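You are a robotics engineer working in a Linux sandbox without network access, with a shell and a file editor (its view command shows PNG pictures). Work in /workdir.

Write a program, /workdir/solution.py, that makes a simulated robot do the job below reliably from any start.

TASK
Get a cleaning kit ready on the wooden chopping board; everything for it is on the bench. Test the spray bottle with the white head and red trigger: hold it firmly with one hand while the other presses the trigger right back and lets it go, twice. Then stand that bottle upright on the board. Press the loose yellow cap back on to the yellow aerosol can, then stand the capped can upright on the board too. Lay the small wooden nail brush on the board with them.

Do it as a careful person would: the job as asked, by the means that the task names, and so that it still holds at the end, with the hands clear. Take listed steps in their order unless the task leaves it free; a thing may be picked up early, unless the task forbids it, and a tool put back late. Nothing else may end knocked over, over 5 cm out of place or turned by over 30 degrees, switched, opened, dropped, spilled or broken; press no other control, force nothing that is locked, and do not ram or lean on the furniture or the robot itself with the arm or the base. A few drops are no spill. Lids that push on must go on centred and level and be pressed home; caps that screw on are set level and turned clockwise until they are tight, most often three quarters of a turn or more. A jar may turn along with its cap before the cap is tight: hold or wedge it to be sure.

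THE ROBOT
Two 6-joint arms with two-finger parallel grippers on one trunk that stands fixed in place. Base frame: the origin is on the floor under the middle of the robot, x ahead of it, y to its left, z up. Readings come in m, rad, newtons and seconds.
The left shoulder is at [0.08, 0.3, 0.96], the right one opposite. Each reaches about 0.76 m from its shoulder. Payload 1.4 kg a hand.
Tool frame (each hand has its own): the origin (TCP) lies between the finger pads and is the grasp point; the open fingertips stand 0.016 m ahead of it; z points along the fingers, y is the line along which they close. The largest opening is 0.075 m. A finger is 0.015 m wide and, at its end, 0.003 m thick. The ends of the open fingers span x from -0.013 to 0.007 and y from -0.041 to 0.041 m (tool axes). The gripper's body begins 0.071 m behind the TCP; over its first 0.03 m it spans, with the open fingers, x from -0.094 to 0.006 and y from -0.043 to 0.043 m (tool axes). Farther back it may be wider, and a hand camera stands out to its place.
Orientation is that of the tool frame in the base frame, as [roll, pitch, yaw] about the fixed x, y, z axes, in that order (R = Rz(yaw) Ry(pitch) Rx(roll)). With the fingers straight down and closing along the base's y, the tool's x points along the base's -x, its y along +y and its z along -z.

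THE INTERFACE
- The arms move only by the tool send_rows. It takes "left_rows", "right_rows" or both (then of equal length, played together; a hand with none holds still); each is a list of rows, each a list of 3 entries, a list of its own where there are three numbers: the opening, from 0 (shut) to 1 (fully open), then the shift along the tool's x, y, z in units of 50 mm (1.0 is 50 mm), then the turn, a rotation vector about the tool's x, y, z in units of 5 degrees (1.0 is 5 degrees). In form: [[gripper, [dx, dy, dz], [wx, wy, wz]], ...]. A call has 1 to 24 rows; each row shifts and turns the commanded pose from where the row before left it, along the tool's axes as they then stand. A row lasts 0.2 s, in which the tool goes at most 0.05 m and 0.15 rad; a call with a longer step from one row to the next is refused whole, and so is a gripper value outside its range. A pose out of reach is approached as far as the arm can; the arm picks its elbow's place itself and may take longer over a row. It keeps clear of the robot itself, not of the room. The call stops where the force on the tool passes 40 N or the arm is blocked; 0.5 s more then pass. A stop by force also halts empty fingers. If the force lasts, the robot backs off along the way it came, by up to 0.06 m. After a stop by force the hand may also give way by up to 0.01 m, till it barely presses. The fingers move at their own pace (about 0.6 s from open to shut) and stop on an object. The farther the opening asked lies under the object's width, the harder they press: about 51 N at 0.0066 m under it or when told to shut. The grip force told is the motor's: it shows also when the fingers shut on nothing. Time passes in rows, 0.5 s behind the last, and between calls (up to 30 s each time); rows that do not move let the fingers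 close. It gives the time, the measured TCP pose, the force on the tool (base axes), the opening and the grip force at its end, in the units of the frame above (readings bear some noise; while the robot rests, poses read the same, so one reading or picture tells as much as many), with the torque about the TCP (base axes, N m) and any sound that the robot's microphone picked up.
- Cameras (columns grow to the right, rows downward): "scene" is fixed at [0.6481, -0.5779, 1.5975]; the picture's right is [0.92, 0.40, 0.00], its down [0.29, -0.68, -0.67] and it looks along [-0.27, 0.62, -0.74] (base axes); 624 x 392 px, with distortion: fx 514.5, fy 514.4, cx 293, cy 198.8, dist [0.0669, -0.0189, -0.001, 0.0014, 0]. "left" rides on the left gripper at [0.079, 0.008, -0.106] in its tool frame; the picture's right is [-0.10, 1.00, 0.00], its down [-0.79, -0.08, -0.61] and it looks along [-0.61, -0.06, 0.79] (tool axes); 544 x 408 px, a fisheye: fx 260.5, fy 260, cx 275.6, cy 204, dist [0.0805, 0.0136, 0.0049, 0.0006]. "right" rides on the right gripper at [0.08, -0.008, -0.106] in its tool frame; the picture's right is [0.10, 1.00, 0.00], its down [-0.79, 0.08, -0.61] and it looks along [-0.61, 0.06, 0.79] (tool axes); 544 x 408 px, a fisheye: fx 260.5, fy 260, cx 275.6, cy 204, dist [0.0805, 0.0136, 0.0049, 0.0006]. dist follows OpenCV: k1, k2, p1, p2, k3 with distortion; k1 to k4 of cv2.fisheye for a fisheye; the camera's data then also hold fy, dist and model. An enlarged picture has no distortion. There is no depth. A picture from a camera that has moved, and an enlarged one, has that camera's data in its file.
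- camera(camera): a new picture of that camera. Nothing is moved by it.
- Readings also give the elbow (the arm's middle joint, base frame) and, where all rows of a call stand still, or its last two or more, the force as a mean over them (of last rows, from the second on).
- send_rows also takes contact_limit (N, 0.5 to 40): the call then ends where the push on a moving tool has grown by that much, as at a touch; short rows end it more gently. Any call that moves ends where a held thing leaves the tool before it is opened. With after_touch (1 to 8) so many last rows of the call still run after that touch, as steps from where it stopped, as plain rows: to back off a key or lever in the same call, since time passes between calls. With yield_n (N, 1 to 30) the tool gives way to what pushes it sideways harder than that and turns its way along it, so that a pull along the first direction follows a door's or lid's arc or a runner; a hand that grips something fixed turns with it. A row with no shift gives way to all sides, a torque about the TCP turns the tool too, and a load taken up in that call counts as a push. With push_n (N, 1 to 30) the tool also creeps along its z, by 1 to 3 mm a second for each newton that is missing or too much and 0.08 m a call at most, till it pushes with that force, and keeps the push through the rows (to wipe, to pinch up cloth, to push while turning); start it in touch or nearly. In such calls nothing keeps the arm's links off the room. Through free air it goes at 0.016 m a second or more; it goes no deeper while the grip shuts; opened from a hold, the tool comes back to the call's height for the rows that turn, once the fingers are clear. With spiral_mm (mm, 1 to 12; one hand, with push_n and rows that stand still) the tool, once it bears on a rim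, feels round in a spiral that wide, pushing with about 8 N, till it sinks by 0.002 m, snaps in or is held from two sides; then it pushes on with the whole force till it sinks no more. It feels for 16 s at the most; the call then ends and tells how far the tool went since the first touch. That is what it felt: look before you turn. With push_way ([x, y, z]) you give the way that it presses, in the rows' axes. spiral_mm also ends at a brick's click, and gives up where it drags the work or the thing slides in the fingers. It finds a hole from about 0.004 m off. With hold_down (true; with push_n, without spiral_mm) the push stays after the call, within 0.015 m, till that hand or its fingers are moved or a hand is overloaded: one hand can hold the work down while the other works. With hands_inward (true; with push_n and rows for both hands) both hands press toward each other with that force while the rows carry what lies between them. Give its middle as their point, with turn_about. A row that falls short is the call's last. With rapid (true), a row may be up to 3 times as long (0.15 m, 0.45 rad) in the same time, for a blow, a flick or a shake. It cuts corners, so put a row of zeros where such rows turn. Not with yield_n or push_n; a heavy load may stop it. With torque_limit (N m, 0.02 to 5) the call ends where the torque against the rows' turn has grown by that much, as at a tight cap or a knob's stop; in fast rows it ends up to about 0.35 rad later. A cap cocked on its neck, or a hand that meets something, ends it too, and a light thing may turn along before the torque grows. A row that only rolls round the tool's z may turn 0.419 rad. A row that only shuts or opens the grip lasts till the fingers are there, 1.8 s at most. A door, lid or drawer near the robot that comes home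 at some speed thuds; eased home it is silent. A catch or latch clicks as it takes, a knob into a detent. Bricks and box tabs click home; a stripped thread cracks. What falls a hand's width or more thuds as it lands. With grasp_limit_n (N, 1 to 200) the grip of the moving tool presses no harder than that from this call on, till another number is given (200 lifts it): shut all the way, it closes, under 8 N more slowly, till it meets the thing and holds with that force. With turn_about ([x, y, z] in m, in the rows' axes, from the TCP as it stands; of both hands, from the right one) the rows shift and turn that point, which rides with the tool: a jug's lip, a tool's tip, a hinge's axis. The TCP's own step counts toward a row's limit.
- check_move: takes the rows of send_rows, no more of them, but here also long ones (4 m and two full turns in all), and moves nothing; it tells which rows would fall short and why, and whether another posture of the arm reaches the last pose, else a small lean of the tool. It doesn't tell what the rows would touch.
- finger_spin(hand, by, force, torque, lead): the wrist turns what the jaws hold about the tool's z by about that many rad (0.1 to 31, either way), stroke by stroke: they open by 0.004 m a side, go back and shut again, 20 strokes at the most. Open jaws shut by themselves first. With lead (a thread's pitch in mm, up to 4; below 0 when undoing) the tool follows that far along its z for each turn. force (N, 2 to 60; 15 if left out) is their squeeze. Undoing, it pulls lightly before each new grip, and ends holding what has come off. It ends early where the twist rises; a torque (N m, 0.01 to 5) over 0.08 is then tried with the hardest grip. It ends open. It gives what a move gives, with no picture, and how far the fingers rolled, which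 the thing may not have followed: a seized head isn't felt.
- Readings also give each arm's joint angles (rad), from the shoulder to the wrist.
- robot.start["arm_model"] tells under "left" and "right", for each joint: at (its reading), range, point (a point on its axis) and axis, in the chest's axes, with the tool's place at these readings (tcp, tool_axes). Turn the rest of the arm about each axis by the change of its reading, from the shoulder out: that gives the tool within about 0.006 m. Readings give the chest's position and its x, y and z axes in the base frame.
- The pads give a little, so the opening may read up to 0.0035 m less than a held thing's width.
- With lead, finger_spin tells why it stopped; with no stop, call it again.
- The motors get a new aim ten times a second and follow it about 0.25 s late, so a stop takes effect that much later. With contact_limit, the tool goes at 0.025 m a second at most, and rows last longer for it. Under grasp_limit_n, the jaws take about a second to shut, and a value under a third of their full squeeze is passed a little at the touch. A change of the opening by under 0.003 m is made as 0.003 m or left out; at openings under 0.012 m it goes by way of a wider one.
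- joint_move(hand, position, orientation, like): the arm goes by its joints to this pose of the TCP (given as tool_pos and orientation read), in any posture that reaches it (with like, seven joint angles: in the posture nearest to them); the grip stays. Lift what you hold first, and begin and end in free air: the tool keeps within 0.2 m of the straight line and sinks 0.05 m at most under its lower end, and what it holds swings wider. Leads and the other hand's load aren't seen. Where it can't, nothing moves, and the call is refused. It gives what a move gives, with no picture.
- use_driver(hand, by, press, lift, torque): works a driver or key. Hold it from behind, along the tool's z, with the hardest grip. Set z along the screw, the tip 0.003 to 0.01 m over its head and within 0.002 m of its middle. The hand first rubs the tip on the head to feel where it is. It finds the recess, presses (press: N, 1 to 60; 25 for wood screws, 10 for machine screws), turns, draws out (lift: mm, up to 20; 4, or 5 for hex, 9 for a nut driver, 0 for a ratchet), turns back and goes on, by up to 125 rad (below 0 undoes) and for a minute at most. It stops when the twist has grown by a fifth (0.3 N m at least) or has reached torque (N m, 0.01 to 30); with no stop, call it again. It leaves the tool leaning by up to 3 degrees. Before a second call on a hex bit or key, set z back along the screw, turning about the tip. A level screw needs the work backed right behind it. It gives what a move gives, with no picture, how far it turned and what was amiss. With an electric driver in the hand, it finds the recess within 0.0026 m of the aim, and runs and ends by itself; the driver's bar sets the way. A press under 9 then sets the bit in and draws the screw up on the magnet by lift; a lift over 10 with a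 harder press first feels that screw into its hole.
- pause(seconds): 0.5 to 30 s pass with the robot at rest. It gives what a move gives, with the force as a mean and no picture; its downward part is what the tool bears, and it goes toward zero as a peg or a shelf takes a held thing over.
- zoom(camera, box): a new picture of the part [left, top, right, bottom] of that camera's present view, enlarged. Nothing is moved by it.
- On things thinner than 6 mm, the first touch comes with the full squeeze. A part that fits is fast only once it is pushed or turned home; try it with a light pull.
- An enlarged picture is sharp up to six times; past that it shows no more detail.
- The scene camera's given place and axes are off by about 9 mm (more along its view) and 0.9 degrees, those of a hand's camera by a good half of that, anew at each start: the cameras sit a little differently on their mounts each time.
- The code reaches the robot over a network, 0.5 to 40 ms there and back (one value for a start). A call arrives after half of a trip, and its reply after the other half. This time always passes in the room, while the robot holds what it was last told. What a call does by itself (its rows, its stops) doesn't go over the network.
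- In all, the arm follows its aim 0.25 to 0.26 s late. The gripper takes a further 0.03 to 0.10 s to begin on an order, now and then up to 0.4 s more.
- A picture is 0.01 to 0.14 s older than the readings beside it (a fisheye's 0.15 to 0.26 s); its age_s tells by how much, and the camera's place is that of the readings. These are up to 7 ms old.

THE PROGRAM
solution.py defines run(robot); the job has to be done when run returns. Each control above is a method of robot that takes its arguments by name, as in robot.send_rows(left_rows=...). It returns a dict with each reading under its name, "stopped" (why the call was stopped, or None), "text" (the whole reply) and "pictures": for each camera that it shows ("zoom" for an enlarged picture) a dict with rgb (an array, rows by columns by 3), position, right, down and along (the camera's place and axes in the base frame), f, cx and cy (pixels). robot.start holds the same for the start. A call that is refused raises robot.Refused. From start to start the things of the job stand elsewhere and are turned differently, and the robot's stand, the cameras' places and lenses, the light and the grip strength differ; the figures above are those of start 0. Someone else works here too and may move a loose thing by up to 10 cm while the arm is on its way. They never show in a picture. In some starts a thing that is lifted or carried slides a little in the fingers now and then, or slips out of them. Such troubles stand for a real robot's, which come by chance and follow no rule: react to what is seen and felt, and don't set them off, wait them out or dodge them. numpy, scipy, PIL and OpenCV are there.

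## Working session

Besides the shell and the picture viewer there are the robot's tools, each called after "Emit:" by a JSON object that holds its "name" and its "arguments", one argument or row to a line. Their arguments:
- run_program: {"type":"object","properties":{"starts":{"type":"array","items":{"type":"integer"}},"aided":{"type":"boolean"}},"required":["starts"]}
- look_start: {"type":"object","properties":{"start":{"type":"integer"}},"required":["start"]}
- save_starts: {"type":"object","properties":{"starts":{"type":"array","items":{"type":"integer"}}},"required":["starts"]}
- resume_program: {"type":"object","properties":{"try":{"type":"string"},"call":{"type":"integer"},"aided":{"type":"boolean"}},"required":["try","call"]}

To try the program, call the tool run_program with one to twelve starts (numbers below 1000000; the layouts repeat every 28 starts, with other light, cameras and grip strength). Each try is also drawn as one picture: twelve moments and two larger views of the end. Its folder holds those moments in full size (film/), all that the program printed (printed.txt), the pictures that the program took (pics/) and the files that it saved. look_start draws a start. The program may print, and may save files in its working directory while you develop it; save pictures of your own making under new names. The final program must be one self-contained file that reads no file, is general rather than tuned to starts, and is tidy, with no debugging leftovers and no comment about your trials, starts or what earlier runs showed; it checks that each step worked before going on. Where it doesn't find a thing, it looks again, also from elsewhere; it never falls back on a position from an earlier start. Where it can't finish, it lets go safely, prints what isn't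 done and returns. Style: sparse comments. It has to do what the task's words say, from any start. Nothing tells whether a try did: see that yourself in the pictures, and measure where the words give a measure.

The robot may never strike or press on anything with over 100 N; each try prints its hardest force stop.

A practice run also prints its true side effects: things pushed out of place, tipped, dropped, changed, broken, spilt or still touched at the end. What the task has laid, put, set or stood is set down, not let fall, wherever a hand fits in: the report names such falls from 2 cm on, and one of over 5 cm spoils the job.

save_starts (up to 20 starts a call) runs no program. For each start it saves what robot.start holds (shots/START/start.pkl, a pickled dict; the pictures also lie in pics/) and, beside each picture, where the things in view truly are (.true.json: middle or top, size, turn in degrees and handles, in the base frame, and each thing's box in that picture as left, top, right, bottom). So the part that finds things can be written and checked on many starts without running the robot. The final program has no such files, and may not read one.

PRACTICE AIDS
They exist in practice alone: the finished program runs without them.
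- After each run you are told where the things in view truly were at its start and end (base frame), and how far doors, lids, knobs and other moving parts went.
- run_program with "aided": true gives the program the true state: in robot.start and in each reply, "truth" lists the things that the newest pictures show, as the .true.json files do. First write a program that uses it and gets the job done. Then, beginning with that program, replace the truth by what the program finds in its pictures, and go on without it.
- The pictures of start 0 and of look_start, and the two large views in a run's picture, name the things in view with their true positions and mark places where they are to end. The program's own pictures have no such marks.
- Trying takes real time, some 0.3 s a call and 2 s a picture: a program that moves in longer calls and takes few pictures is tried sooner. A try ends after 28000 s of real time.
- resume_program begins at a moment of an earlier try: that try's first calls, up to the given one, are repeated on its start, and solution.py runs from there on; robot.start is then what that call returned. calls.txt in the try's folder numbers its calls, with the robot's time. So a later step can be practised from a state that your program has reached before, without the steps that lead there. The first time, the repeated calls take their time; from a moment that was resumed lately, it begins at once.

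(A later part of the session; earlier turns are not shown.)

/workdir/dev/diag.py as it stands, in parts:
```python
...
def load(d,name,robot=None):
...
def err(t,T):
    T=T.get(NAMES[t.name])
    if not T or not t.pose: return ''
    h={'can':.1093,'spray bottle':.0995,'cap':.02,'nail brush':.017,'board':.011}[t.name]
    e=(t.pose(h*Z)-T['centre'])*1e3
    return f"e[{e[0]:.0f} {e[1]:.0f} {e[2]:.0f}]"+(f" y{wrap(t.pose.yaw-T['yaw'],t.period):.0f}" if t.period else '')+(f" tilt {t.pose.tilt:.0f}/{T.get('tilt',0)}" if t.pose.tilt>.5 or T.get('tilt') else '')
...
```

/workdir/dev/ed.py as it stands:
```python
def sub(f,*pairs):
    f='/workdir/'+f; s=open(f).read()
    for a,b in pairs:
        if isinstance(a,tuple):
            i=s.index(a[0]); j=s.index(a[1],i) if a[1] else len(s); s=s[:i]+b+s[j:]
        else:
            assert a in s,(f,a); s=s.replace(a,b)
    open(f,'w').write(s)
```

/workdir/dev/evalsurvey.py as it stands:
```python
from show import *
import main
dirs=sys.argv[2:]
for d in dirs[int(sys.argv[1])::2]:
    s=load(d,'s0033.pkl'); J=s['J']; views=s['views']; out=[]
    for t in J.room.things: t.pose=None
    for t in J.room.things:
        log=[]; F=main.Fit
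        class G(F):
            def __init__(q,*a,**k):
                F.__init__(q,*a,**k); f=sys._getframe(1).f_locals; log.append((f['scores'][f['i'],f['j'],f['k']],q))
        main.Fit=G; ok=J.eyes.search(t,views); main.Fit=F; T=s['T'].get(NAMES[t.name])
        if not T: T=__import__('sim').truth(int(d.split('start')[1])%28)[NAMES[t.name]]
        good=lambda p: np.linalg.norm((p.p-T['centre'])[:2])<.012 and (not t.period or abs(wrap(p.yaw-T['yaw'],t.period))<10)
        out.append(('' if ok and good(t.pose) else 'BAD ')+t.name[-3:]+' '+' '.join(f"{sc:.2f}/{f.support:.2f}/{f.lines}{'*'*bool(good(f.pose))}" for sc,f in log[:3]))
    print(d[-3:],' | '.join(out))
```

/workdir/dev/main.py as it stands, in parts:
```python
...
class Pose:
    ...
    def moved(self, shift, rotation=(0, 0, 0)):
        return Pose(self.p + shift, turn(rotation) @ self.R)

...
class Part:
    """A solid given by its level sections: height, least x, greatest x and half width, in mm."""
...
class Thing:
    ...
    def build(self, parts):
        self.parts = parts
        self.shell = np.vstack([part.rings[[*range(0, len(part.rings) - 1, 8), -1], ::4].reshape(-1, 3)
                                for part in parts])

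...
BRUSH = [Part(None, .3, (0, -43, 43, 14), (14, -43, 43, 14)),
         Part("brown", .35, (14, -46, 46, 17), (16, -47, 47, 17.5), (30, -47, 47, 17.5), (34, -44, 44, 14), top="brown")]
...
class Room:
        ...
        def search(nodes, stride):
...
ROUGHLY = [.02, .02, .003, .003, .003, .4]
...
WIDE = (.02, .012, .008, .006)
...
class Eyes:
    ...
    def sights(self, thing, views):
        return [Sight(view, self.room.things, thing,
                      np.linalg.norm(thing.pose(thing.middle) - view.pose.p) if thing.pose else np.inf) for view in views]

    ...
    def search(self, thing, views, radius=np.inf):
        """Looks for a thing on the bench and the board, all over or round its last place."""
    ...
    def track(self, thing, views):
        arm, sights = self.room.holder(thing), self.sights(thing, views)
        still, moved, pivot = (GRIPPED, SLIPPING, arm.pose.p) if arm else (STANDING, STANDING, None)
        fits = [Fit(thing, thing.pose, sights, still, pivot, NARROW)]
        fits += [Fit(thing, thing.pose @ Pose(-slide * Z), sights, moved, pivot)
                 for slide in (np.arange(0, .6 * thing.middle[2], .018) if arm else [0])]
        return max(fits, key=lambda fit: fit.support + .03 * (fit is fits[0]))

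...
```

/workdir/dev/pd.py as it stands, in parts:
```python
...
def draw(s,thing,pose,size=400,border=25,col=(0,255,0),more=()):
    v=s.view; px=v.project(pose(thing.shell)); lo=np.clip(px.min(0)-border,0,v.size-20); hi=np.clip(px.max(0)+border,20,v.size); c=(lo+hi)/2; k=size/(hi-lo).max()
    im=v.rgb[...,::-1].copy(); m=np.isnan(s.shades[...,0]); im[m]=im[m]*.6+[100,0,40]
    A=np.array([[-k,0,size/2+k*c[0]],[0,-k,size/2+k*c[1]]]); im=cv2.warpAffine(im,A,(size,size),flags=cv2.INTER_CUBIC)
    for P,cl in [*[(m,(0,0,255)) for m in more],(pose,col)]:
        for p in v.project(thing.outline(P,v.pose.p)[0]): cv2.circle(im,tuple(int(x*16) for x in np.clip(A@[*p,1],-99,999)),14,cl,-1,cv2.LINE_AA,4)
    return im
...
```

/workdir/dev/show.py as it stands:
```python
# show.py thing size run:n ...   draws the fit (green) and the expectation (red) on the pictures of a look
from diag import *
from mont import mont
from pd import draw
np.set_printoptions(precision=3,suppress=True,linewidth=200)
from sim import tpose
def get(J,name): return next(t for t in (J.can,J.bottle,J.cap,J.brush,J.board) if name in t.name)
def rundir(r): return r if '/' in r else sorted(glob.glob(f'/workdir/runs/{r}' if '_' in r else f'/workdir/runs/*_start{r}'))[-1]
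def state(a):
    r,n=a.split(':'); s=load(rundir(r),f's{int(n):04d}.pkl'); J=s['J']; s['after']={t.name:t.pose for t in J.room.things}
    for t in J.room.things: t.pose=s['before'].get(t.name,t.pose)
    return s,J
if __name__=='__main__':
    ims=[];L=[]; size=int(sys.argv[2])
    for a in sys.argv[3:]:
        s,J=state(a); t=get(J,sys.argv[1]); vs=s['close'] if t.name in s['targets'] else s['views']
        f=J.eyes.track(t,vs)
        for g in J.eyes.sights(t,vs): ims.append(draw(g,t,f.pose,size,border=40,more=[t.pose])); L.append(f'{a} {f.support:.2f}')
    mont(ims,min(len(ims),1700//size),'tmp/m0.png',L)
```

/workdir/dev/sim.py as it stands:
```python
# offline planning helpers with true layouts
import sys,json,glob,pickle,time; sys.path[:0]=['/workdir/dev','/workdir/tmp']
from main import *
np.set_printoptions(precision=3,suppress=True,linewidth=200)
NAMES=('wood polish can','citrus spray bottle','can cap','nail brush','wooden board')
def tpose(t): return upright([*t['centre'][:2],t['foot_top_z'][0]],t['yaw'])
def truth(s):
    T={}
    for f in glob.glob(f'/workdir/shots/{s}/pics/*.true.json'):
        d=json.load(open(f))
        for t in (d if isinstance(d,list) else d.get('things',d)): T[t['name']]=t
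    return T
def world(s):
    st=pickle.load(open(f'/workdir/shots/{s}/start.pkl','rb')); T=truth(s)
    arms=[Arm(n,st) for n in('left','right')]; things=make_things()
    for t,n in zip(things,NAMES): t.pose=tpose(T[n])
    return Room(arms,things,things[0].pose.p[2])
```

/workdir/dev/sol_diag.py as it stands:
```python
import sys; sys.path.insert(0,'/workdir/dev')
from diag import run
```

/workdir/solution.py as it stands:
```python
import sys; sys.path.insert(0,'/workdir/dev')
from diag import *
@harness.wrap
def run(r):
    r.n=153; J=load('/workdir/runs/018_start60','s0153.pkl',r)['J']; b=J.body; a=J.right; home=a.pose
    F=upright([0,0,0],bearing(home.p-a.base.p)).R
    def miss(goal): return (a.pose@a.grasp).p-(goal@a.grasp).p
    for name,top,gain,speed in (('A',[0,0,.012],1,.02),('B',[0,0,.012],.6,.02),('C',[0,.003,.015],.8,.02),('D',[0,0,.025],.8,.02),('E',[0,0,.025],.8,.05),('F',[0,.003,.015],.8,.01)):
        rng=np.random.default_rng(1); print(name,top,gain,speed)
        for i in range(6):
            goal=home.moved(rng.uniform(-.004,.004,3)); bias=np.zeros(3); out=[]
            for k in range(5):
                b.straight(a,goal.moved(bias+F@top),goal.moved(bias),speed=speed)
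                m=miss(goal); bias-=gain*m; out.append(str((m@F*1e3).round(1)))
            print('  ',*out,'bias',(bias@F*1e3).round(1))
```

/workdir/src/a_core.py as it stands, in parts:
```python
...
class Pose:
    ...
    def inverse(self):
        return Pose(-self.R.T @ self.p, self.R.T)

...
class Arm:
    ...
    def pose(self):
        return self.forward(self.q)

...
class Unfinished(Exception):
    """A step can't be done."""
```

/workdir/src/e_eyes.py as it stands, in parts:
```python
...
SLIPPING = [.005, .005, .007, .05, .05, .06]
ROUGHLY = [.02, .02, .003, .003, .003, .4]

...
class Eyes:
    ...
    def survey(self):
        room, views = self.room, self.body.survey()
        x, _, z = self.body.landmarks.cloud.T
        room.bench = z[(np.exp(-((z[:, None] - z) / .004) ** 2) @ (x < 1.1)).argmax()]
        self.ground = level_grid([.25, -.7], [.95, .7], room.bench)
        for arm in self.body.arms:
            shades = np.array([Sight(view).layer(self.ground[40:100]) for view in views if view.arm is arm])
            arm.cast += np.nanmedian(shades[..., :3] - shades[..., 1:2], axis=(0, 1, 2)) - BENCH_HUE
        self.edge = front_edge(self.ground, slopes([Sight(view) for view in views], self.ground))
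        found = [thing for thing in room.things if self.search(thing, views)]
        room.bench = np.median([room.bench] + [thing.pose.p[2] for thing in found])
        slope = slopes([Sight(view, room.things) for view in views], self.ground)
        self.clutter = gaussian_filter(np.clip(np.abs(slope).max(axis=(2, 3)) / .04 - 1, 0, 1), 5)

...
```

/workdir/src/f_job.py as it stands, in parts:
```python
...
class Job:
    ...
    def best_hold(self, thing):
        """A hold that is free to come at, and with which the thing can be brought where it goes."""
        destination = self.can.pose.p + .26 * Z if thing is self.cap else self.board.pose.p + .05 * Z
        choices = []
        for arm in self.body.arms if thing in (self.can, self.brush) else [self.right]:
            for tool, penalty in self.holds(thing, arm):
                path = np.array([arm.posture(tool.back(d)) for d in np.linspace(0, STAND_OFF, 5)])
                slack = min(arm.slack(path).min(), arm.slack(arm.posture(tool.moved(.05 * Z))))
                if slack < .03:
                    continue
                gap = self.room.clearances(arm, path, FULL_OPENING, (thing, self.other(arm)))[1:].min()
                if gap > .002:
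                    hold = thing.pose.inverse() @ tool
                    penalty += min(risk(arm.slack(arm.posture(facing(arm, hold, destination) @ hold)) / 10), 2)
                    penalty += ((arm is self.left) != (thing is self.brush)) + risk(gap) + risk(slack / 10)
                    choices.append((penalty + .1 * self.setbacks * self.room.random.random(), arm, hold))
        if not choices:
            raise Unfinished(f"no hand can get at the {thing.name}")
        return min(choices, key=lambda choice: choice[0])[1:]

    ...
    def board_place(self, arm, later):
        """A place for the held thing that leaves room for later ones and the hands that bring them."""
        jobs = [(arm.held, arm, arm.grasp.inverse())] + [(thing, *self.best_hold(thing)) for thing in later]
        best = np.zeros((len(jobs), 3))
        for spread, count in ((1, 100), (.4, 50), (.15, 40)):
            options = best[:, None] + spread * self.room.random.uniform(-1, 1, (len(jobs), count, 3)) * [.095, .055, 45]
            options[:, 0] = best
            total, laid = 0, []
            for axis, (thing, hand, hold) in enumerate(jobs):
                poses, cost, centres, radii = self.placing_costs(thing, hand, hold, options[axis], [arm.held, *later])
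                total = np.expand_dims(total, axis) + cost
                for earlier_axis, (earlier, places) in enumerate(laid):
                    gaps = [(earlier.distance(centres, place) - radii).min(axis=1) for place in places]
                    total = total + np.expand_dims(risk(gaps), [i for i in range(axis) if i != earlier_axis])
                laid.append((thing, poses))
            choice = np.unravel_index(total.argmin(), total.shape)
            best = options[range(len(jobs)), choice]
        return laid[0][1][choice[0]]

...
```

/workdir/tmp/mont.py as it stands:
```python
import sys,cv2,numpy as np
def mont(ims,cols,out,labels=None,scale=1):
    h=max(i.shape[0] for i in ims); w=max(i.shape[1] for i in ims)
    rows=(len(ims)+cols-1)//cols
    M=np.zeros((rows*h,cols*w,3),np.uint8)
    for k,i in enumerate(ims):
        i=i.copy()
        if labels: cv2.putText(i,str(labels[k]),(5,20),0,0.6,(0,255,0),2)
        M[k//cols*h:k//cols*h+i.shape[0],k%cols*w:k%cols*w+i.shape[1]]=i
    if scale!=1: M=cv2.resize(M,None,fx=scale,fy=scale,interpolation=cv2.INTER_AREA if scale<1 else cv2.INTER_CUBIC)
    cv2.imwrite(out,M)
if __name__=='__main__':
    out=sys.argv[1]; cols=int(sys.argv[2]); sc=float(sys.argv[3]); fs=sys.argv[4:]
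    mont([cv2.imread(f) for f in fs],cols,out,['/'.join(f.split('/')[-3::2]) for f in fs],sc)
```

```bash
cd /workdir && grep -h "BRUSH" runs/018_start{59,60,63,69}/out.txt | cut -c1-110; cat > tmp/t6.py <<'E'
from show import *
import main
ims=[];L=[]
for r in (59,60,63):
    d=rundir(f'018_start{r}')
    for l in open(d+'/out.txt'):
        if 'BRUSH' in l and 'go<' not in l:
            n=int(l.split()[0]); s,J=state(f'{d}:{n}'); t=J.brush
            f=J.eyes.track(t,s['close']); t.build([Part("brown",.3,(1,-41,41,13),(14,-41,41,13),ends=(1,0)),BRUSH[1]])
            for g in J.eyes.sights(t,s['close']): ims.append(draw(g,t,f.pose,280,border=30)); L.append(f'{r}:{n} {f.support:.2f}')
mont(ims[:24],6,'tmp/m0.png',L)
E
dev/py tmp/t6.py
```

```text
  43 look_for_missing<recover: | NAIL BRUSH s0.74 n147 d2.6 m14 e[0 -2 -3] y1  (can 0.62/489 tle 0.59/543 cap 
  235 take<put_on_board: | NAIL BRUSH s0.07 n127 dinf m0 e[-79 -34 -4] y-8  (can 0.68/449 tle 0.66/322 ard 0.8
  241 look_for_missing<recover: | NAIL BRUSH s0.06 n126 d4.2 m90 e[5 -2 -3] y0  (can 0.67/576 tle 0.69/361 ard
  247 look_for_missing<recover: | NAIL BRUSH s0.86 n141 d3.5 m3 e[4 1 -3] y-1  (can 0.80/553 tle 0.69/193 ard 
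  259 take<put_on_board: | NAIL BRUSH s0.64 n86 d2.2 m3 e[4 -1 -2] y0  (can 0.63/294 tle 0.63/282 ard 0.88/230
  262 take<put_on_board: | NAIL BRUSH s0.56 n34 d2.7 m1 e[3 -2 -2] y0  (can 0.00/0 tle 0.00/0 ard 0.76/51)
  269 take<put_on_board: | NAIL BRUSH* s0.73 n44 d2.8 m2 e[2 -1 0] y-1 tilt 2/1  (can 0.63/294 tle 0.57/133 ar
  279 go<set_down<put_on_board: | NAIL BRUSH* s0.74 n51 d2.6 m1 e[1 -0 1] y0 tilt 2/1  (can 0.65/285 tle 0.68/
  284 set_down<put_on_board: | NAIL BRUSH* s0.69 n56 d2.3 m1 e[1 -1 1] y-0 tilt 1/1  (can 0.68/359 tle 0.68/22
  294 set_down<put_on_board: | NAIL BRUSH s0.74 n112 d2.1 m2 e[2 -0 -1] y0  (can 0.73/508 tle 0.61/195 ard 0.7
  229 take<put_on_board: | NAIL BRUSH s0.77 n136 d1.9 m2 e[3 -0 -2] y0  (can 0.48/292 tle 0.44/219 ard 0.80/25
  232 take<put_on_board: | NAIL BRUSH s0.71 n64 d2.0 m1 e[5 -0 -2] y1  (can 0.00/0 tle 0.00/0 ard 0.76/65)
  239 take<put_on_board: | NAIL BRUSH* s0.75 n81 d2.1 m3 e[2 -0 -0] y2 tilt 2/1  (can 0.49/292 tle 0.33/132 ar
  249 go<set_down<put_on_board: | NAIL BRUSH* s0.79 n78 d2.2 m1 e[2 0 -0] y2 tilt 2/1  (can 0.46/293 tle 0.57/
  254 set_down<put_on_board: | NAIL BRUSH* s0.74 n59 d2.5 m1 e[2 1 1] y2 tilt 1/1  (can 0.51/364 tle 0.64/207 
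  264 set_down<put_on_board: | NAIL BRUSH s0.74 n129 d1.8 m2 e[1 -0 -1] y0  (can 0.56/465 tle 0.57/212 ard 0.7
  43 look_for_missing<recover: | NAIL BRUSH s0.03 n144 dinf m0 e[-22 19 -2] y-66  (can 0.60/224 tle 0.63/565 c
  49 look_for_missing<recover: | NAIL BRUSH s0.17 n146 d4.9 m27 e[-6 -2 -2] y-20  (can 0.62/148 tle 0.57/340 c
  54 look_for_missing<recover: | NAIL BRUSH s0.15 n147 d3.0 m6 e[-1 0 -1] y2  (can 0.59/421 tle 0.59/507 cap 0
  258 take<put_on_board: | NAIL BRUSH s0.74 n143 d2.2 m1 e[-0 -0 -0] y0  (can 0.65/355 tle 0.61/120 ard 0.87/2
  261 take<put_on_board: | NAIL BRUSH s0.45 n26 d2.7 m1 e[-1 -1 1] y1  (can 0.62/46 tle 0.57/32 ard 0.72/42)
  268 take<put_on_board: | NAIL BRUSH* s0.70 n66 d2.4 m2 e[-1 0 1] y-0 tilt 6/1  (can 0.70/414 tle 0.67/80 ard
  278 set_down<put_on_board: | NAIL BRUSH* s0.79 n68 d2.5 m2 e[-1 -0 2] y1 tilt 4/8  (can 0.71/448 tle 0.75/89
  288 set_down<put_on_board: | NAIL BRUSH s0.80 n132 d2.1 m2 e[-1 -0 0] y-0  (can 0.70/462 tle 0.66/164 ard 0.
  248 take<put_on_board: | NAIL BRUSH s0.76 n102 d2.0 m3 e[4 -3 -6] y0  (can 0.58/552 tle 0.56/247 ard 0.78/24
  251 take<put_on_board: | NAIL BRUSH s0.63 n46 d2.3 m2 e[4 -4 -4] y0  (can 0.75/177 tle 0.51/104 ard 0.63/53)
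  258 take<put_on_board: | NAIL BRUSH* s0.65 n45 d2.6 m2 e[3 -3 -3] y1 tilt 1/0  (can 0.51/515 tle 0.56/365 ar
  268 set_down<put_on_board: | NAIL BRUSH* s0.71 n58 d2.4 m2 e[2 -1 -2] y1 tilt 2/5  (can 0.48/383 tle 0.62/31
  278 set_down<put_on_board: | NAIL BRUSH s0.76 n109 d1.9 m2 e[3 -2 -3] y1  (can 0.54/524 tle 0.56/259 ard 0.8
```

View /workdir/tmp/m0.png

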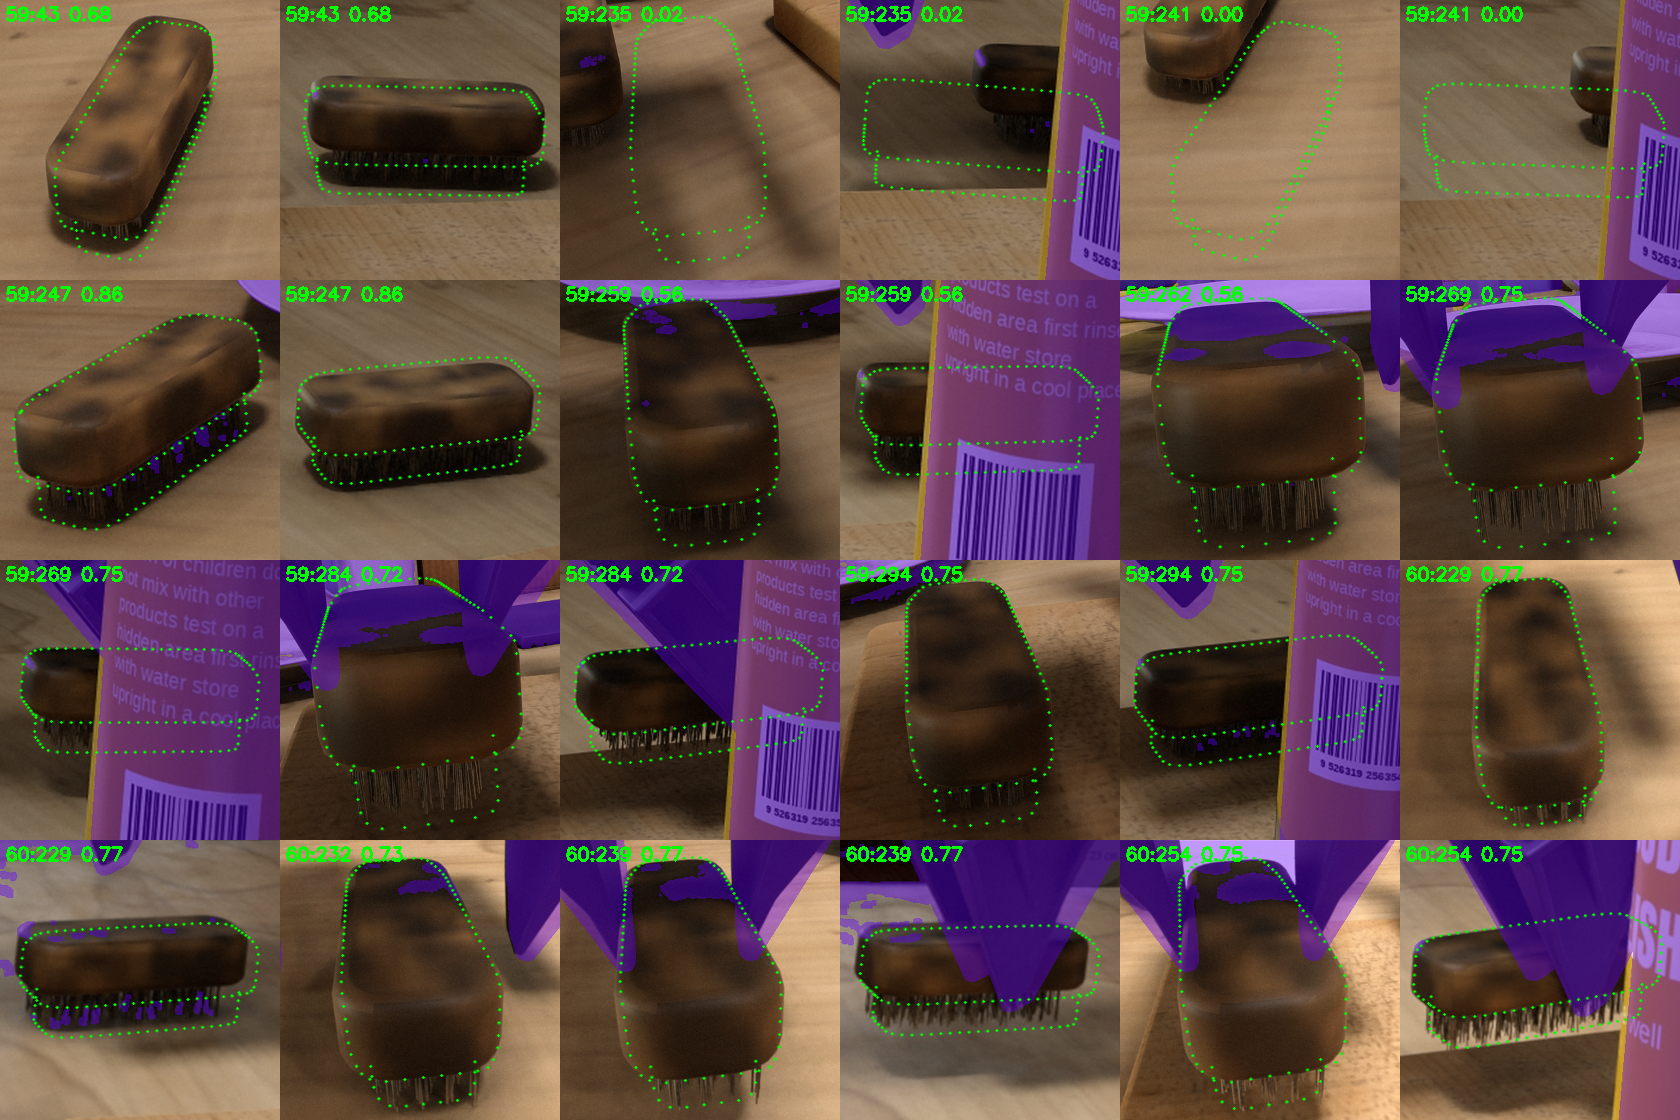

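```bash
cd /workdir && cat > tmp/t5.py <<'E'
from show import *
import main
dirs=sorted(glob.glob('runs/01[78]*'))
for d in dirs[int(sys.argv[1])::2]:
    s=load(d,'s0033.pkl'); J=s['J']; t=J.brush; x,_,z=J.body.landmarks.cloud.T
    o=['%.1f %.1f'%((z[(np.exp(-((z[:, None] - z) / .004) ** 2) @ (x < 1.1)).argmax()]-s['T']['nail brush']['foot_top_z'][0])*1e3,(J.room.bench-s['T']['nail brush']['foot_top_z'][0])*1e3)]
    for zs,up,reaches in ((.003,0,WIDE),(.0005,0,WIDE),(.0005,.002,WIDE),(.0002,.001,WIDE),(.0005,0,(.02,.012,.008,.008))):
        t.pose=None; main.SUPPORTED=.3; log=[]; F=main.Fit; main.ROUGHLY[2]=zs
        class G(F):
            def __init__(q,a,b,c,d): F.__init__(q,a,b.moved(up*Z),c,d,None,reaches); log.append(q)
        main.Fit=G; J.eyes.search(t,s['views']); main.Fit=F
        o.append(f"{err(t,s['T'])} {log[0].support:.2f} ({max([f.support for f in log[1:]]+[0]):.2f})")
    print(d[-2:],' | '.join(o))
E
time dev/two tmp/t5.py
```

```text
56 -5.2 -3.7 | e[-2 -1 -4] y-0 0.67 (0.28) | e[-2 -1 -4] y-0 0.68 (0.24) | e[-3 -1 -2] y-0 0.73 (0.25) | e[-2 -1 -3] y-0 0.72 (0.22) | e[-2 -1 -4] y-0 0.69 (0.24)
58 -1.5 -0.5 | e[3 -0 -8] y1 0.42 (0.41) | e[-0 -2 -1] y1 0.70 (0.30) | e[-1 -2 1] y1 0.71 (0.35) | e[-1 -2 0] y1 0.72 (0.33) | e[-1 -2 -1] y1 0.73 (0.29)
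60 -2.1 -1.1 | e[2 -1 -3] y-0 0.61 (0.27) | e[1 -1 -1] y0 0.66 (0.26) | e[-0 -1 0] y0 0.69 (0.22) | e[0 -1 -0] y0 0.69 (0.27) | e[1 -1 -1] y0 0.67 (0.29)
62 -4.2 -3.0 | e[-2 -2 -4] y1 0.63 (0.46) | e[-3 -2 -3] y1 0.69 (0.45) | e[-4 -3 -1] y0 0.72 (0.35) | e[-3 -2 -2] y1 0.71 (0.35) | e[-3 -2 -3] y1 0.73 (0.47)
64 -4.2 -4.1 | e[0 -1 -6] y-0 0.55 (0.32) | e[-0 -1 -4] y-0 0.63 (0.39) | e[-1 -2 -3] y-0 0.69 (0.24) | e[-1 -2 -3] y-0 0.67 (0.25) | e[-0 -1 -4] y-0 0.64 (0.40)
66 -2.5 -1.0 | e[-1 0 -1] y-1 0.69 (0.24) | e[-1 0 -1] y-1 0.69 (0.25) | e[-1 0 1] y-1 0.77 (0.17) | e[-1 0 -0] y-1 0.74 (0.20) | e[-1 0 -1] y-1 0.71 (0.23)
68 -0.5 0.0 | e[-1 -2 -2] y0 0.57 (0.30) | e[-2 -3 -0] y-0 0.73 (0.28) | e[-3 -3 1] y-0 0.79 (0.24) | e[-2 -3 1] y-0 0.78 (0.30) | e[-2 -3 -0] y0 0.74 (0.30)
57 -1.9 -1.4 | e[-1 -0 -1] y1 0.68 (0.34) | e[-1 -0 -1] y1 0.72 (0.21) | e[-2 -1 0] y1 0.80 (0.24) | e[-2 -1 -0] y1 0.77 (0.23) | e[-1 -0 -1] y1 0.72 (0.21)
59 -2.4 -1.5 | e[2 -1 -3] y-0 0.46 (0.00) | e[2 -1 -2] y-0 0.70 (0.00) | e[1 -1 -0] y-0 0.79 (0.00) | e[1 -1 -1] y-0 0.77 (0.00) | e[2 -1 -2] y-0 0.70 (0.00)
61 -2.7 -1.6 | e[4 -2 -4] y-3 0.65 (0.59) | e[3 -3 -2] y-3 0.74 (0.42) | e[2 -3 -0] y-3 0.81 (0.33) | e[2 -3 -1] y-3 0.80 (0.34) | e[3 -3 -2] y-3 0.77 (0.47)
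63 -0.9 -0.5 | e[-1 0 -3] y3 0.52 (0.31) | e[-1 -0 -1] y3 0.69 (0.25) | e[-2 -0 1] y3 0.77 (0.20) | e[-2 -0 0] y3 0.75 (0.23) | e[-1 -0 -1] y3 0.73 (0.32)
65 -2.2 -1.0 | e[1 0 -1] y-1 0.60 (0.48) | e[1 0 -1] y-1 0.60 (0.32) | e[-0 -0 1] y-1 0.66 (0.31) | e[0 0 -0] y-1 0.63 (0.33) | e[1 0 -1] y-1 0.59 (0.30)
67 -4.2 -2.3 | e[-0 -0 -5] y0 0.53 (0.30) | e[-1 -0 -3] y0 0.64 (0.21) | e[-2 -1 -1] y0 0.70 (0.32) | e[-2 -1 -1] y0 0.70 (0.30) | e[-1 -0 -3] y0 0.64 (0.24)
69 -3.1 -2.4 | e[1 -2 -7] y1 0.65 (0.36) | e[-1 -2 -3] y1 0.69 (0.27) | e[-2 -3 -1] y1 0.76 (0.29) | e[-2 -3 -2] y1 0.76 (0.29) | e[-1 -3 -3] y1 0.77 (0.35)
real	0m21.017s
user	0m40.401s
sys	0m0.888s
```

```bash
cd /workdir && cat > tmp/e.py <<'E'
from ed import sub
sub('src/e_eyes.py',
("ROUGHLY = [.02, .02, .003, .003, .003, .4]","ROUGHLY = [.02, .02, .0005, .003, .003, .4]"),
("@ (x < 1.1)).argmax()]\n","@ (x < 1.1)).argmax()] + .0015\n"),
("""        found = [thing for thing in room.things if self.search(thing, views)]
        room.bench = np.median([room.bench] + [thing.pose.p[2] for thing in found])
""","""        for thing in room.things:
            self.search(thing, views)
"""))
sub('src/f_job.py',
("""        if not choices:
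            raise Unfinished(f"no hand""","""        if not choices:
            thing.doubt = np.inf
            raise Unfinished(f"no hand"""),
("""        jobs = [(arm.held, arm, arm.grasp.inverse())] + [(thing, *self.best_hold(thing)) for thing in later]
""","""        jobs = [(arm.held, arm, arm.grasp.inverse())]
        for thing in later:
            with suppress(Unfinished):
                jobs.append((thing, *self.best_hold(thing)))
"""))
E
dev/py tmp/e.py; dev/two dev/evalsurvey.py runs/017* runs/018*; cp dev/sol_diag.py solution.py
```

```text
t56 can 1.48/0.64/4089* | tle 1.27/0.64/4452* | cap 0.75/0.89/572* | ush 0.33/0.68/1180* 0.26/0.26/197 0.24/0.19/356 | ard 3.69/0.78/2490* 2.80/0.19/980 2.61/0.07/1890
t58 can 1.33/0.65/3799* | tle 1.29/0.65/4696* | cap 0.74/0.87/647* | ush 0.29/0.70/1149* 0.26/0.30/372 0.26/0.18/427 | ard 3.71/0.79/2199* 2.81/0.21/1993 2.64/0.27/2172
t60 can 1.40/0.61/4351* | tle 1.35/0.60/4639* | cap 0.75/0.82/854* | ush 0.35/0.66/782* 0.25/0.28/433 | ard 3.84/0.79/2477* 2.81/0.23/2304 2.54/0.09/2046
t62 can 1.64/0.64/4366* | tle 1.28/0.62/4545* 0.77/0.05/3871 | cap 0.75/0.83/844* | ush 0.32/0.69/808* 0.30/0.50/270 0.26/0.35/385 | ard 3.86/0.82/2268* 2.43/0.23/2090 2.38/0.20/2181
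t64 can 1.47/0.62/4370* | tle 1.31/0.64/3997* | cap 0.75/0.84/1267* | ush 0.34/0.63/1101* 0.22/0.39/357 0.21/0.17/239 | ard 3.87/0.85/2488* 3.01/0.21/2435 2.54/0.17/2242
t66 can 1.51/0.66/3764* | tle 1.32/0.65/4663* | cap 0.76/0.92/515* | ush 0.32/0.69/917* 0.25/0.25/228 0.24/0.15/348 | ard 3.84/0.87/2398* 2.93/0.28/2278 2.60/0.21/923
t68 can 1.38/0.67/3509* | tle 1.38/0.65/4876* | cap 0.78/0.88/509* | ush 0.35/0.73/769* 0.28/0.28/390 0.28/0.05/203 | ard 3.87/0.78/1749* 2.69/0.18/1479 2.50/0.19/1675
t57 can 1.46/0.66/4197* | tle 1.27/0.65/3815* | cap 0.75/0.84/1155* | ush 0.34/0.72/803* 0.22/0.21/408 | ard 3.84/0.89/2330* 2.98/0.27/2304 2.66/0.08/2095
t59 can 1.47/0.63/4490* | tle 1.24/0.66/4330* 0.83/0.09/2828 | cap 0.73/0.88/834* | ush 0.35/0.70/1170* | ard 3.87/0.88/2465* 2.66/0.11/2381 2.42/0.29/2430
t61 can 1.32/0.63/4186* | tle 1.29/0.62/5057* | cap 0.77/0.88/737* | ush 0.32/0.74/795* 0.28/0.42/71 0.24/0.27/364 | ard 3.88/0.79/2101* 2.47/0.21/2028 2.44/0.16/2084
t63 can 1.42/0.66/4267* | tle 1.28/0.64/4619* | cap 0.75/0.91/612* | ush 0.33/0.69/1227* 0.26/0.26/205 0.26/0.11/180 | ard 3.80/0.87/2658* 2.87/0.26/2486 2.66/0.08/1990
t65 can 1.46/0.65/4170* | tle 1.30/0.67/4494* | cap 0.75/0.89/754* | ush 0.29/0.60/835* 0.24/0.32/276 0.21/0.23/404 | ard 3.88/0.88/2118* 2.91/0.37/2070 2.57/0.25/2005
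t67 can 1.45/0.64/3588* | tle 1.29/0.66/4383* | cap 0.76/0.90/498* | ush 0.27/0.64/1239* 0.20/0.15/233 0.20/0.12/200 | ard 3.89/0.83/2414* 2.72/0.12/2225 2.56/0.16/2152
t69 can 1.42/0.63/4327* | tle 1.31/0.64/4863* | cap 0.76/0.85/895* | ush 0.30/0.69/879* 0.24/0.25/242 0.19/0.27/357 | ard 3.80/0.85/2435* 2.86/0.19/2267 2.78/0.12/449
```

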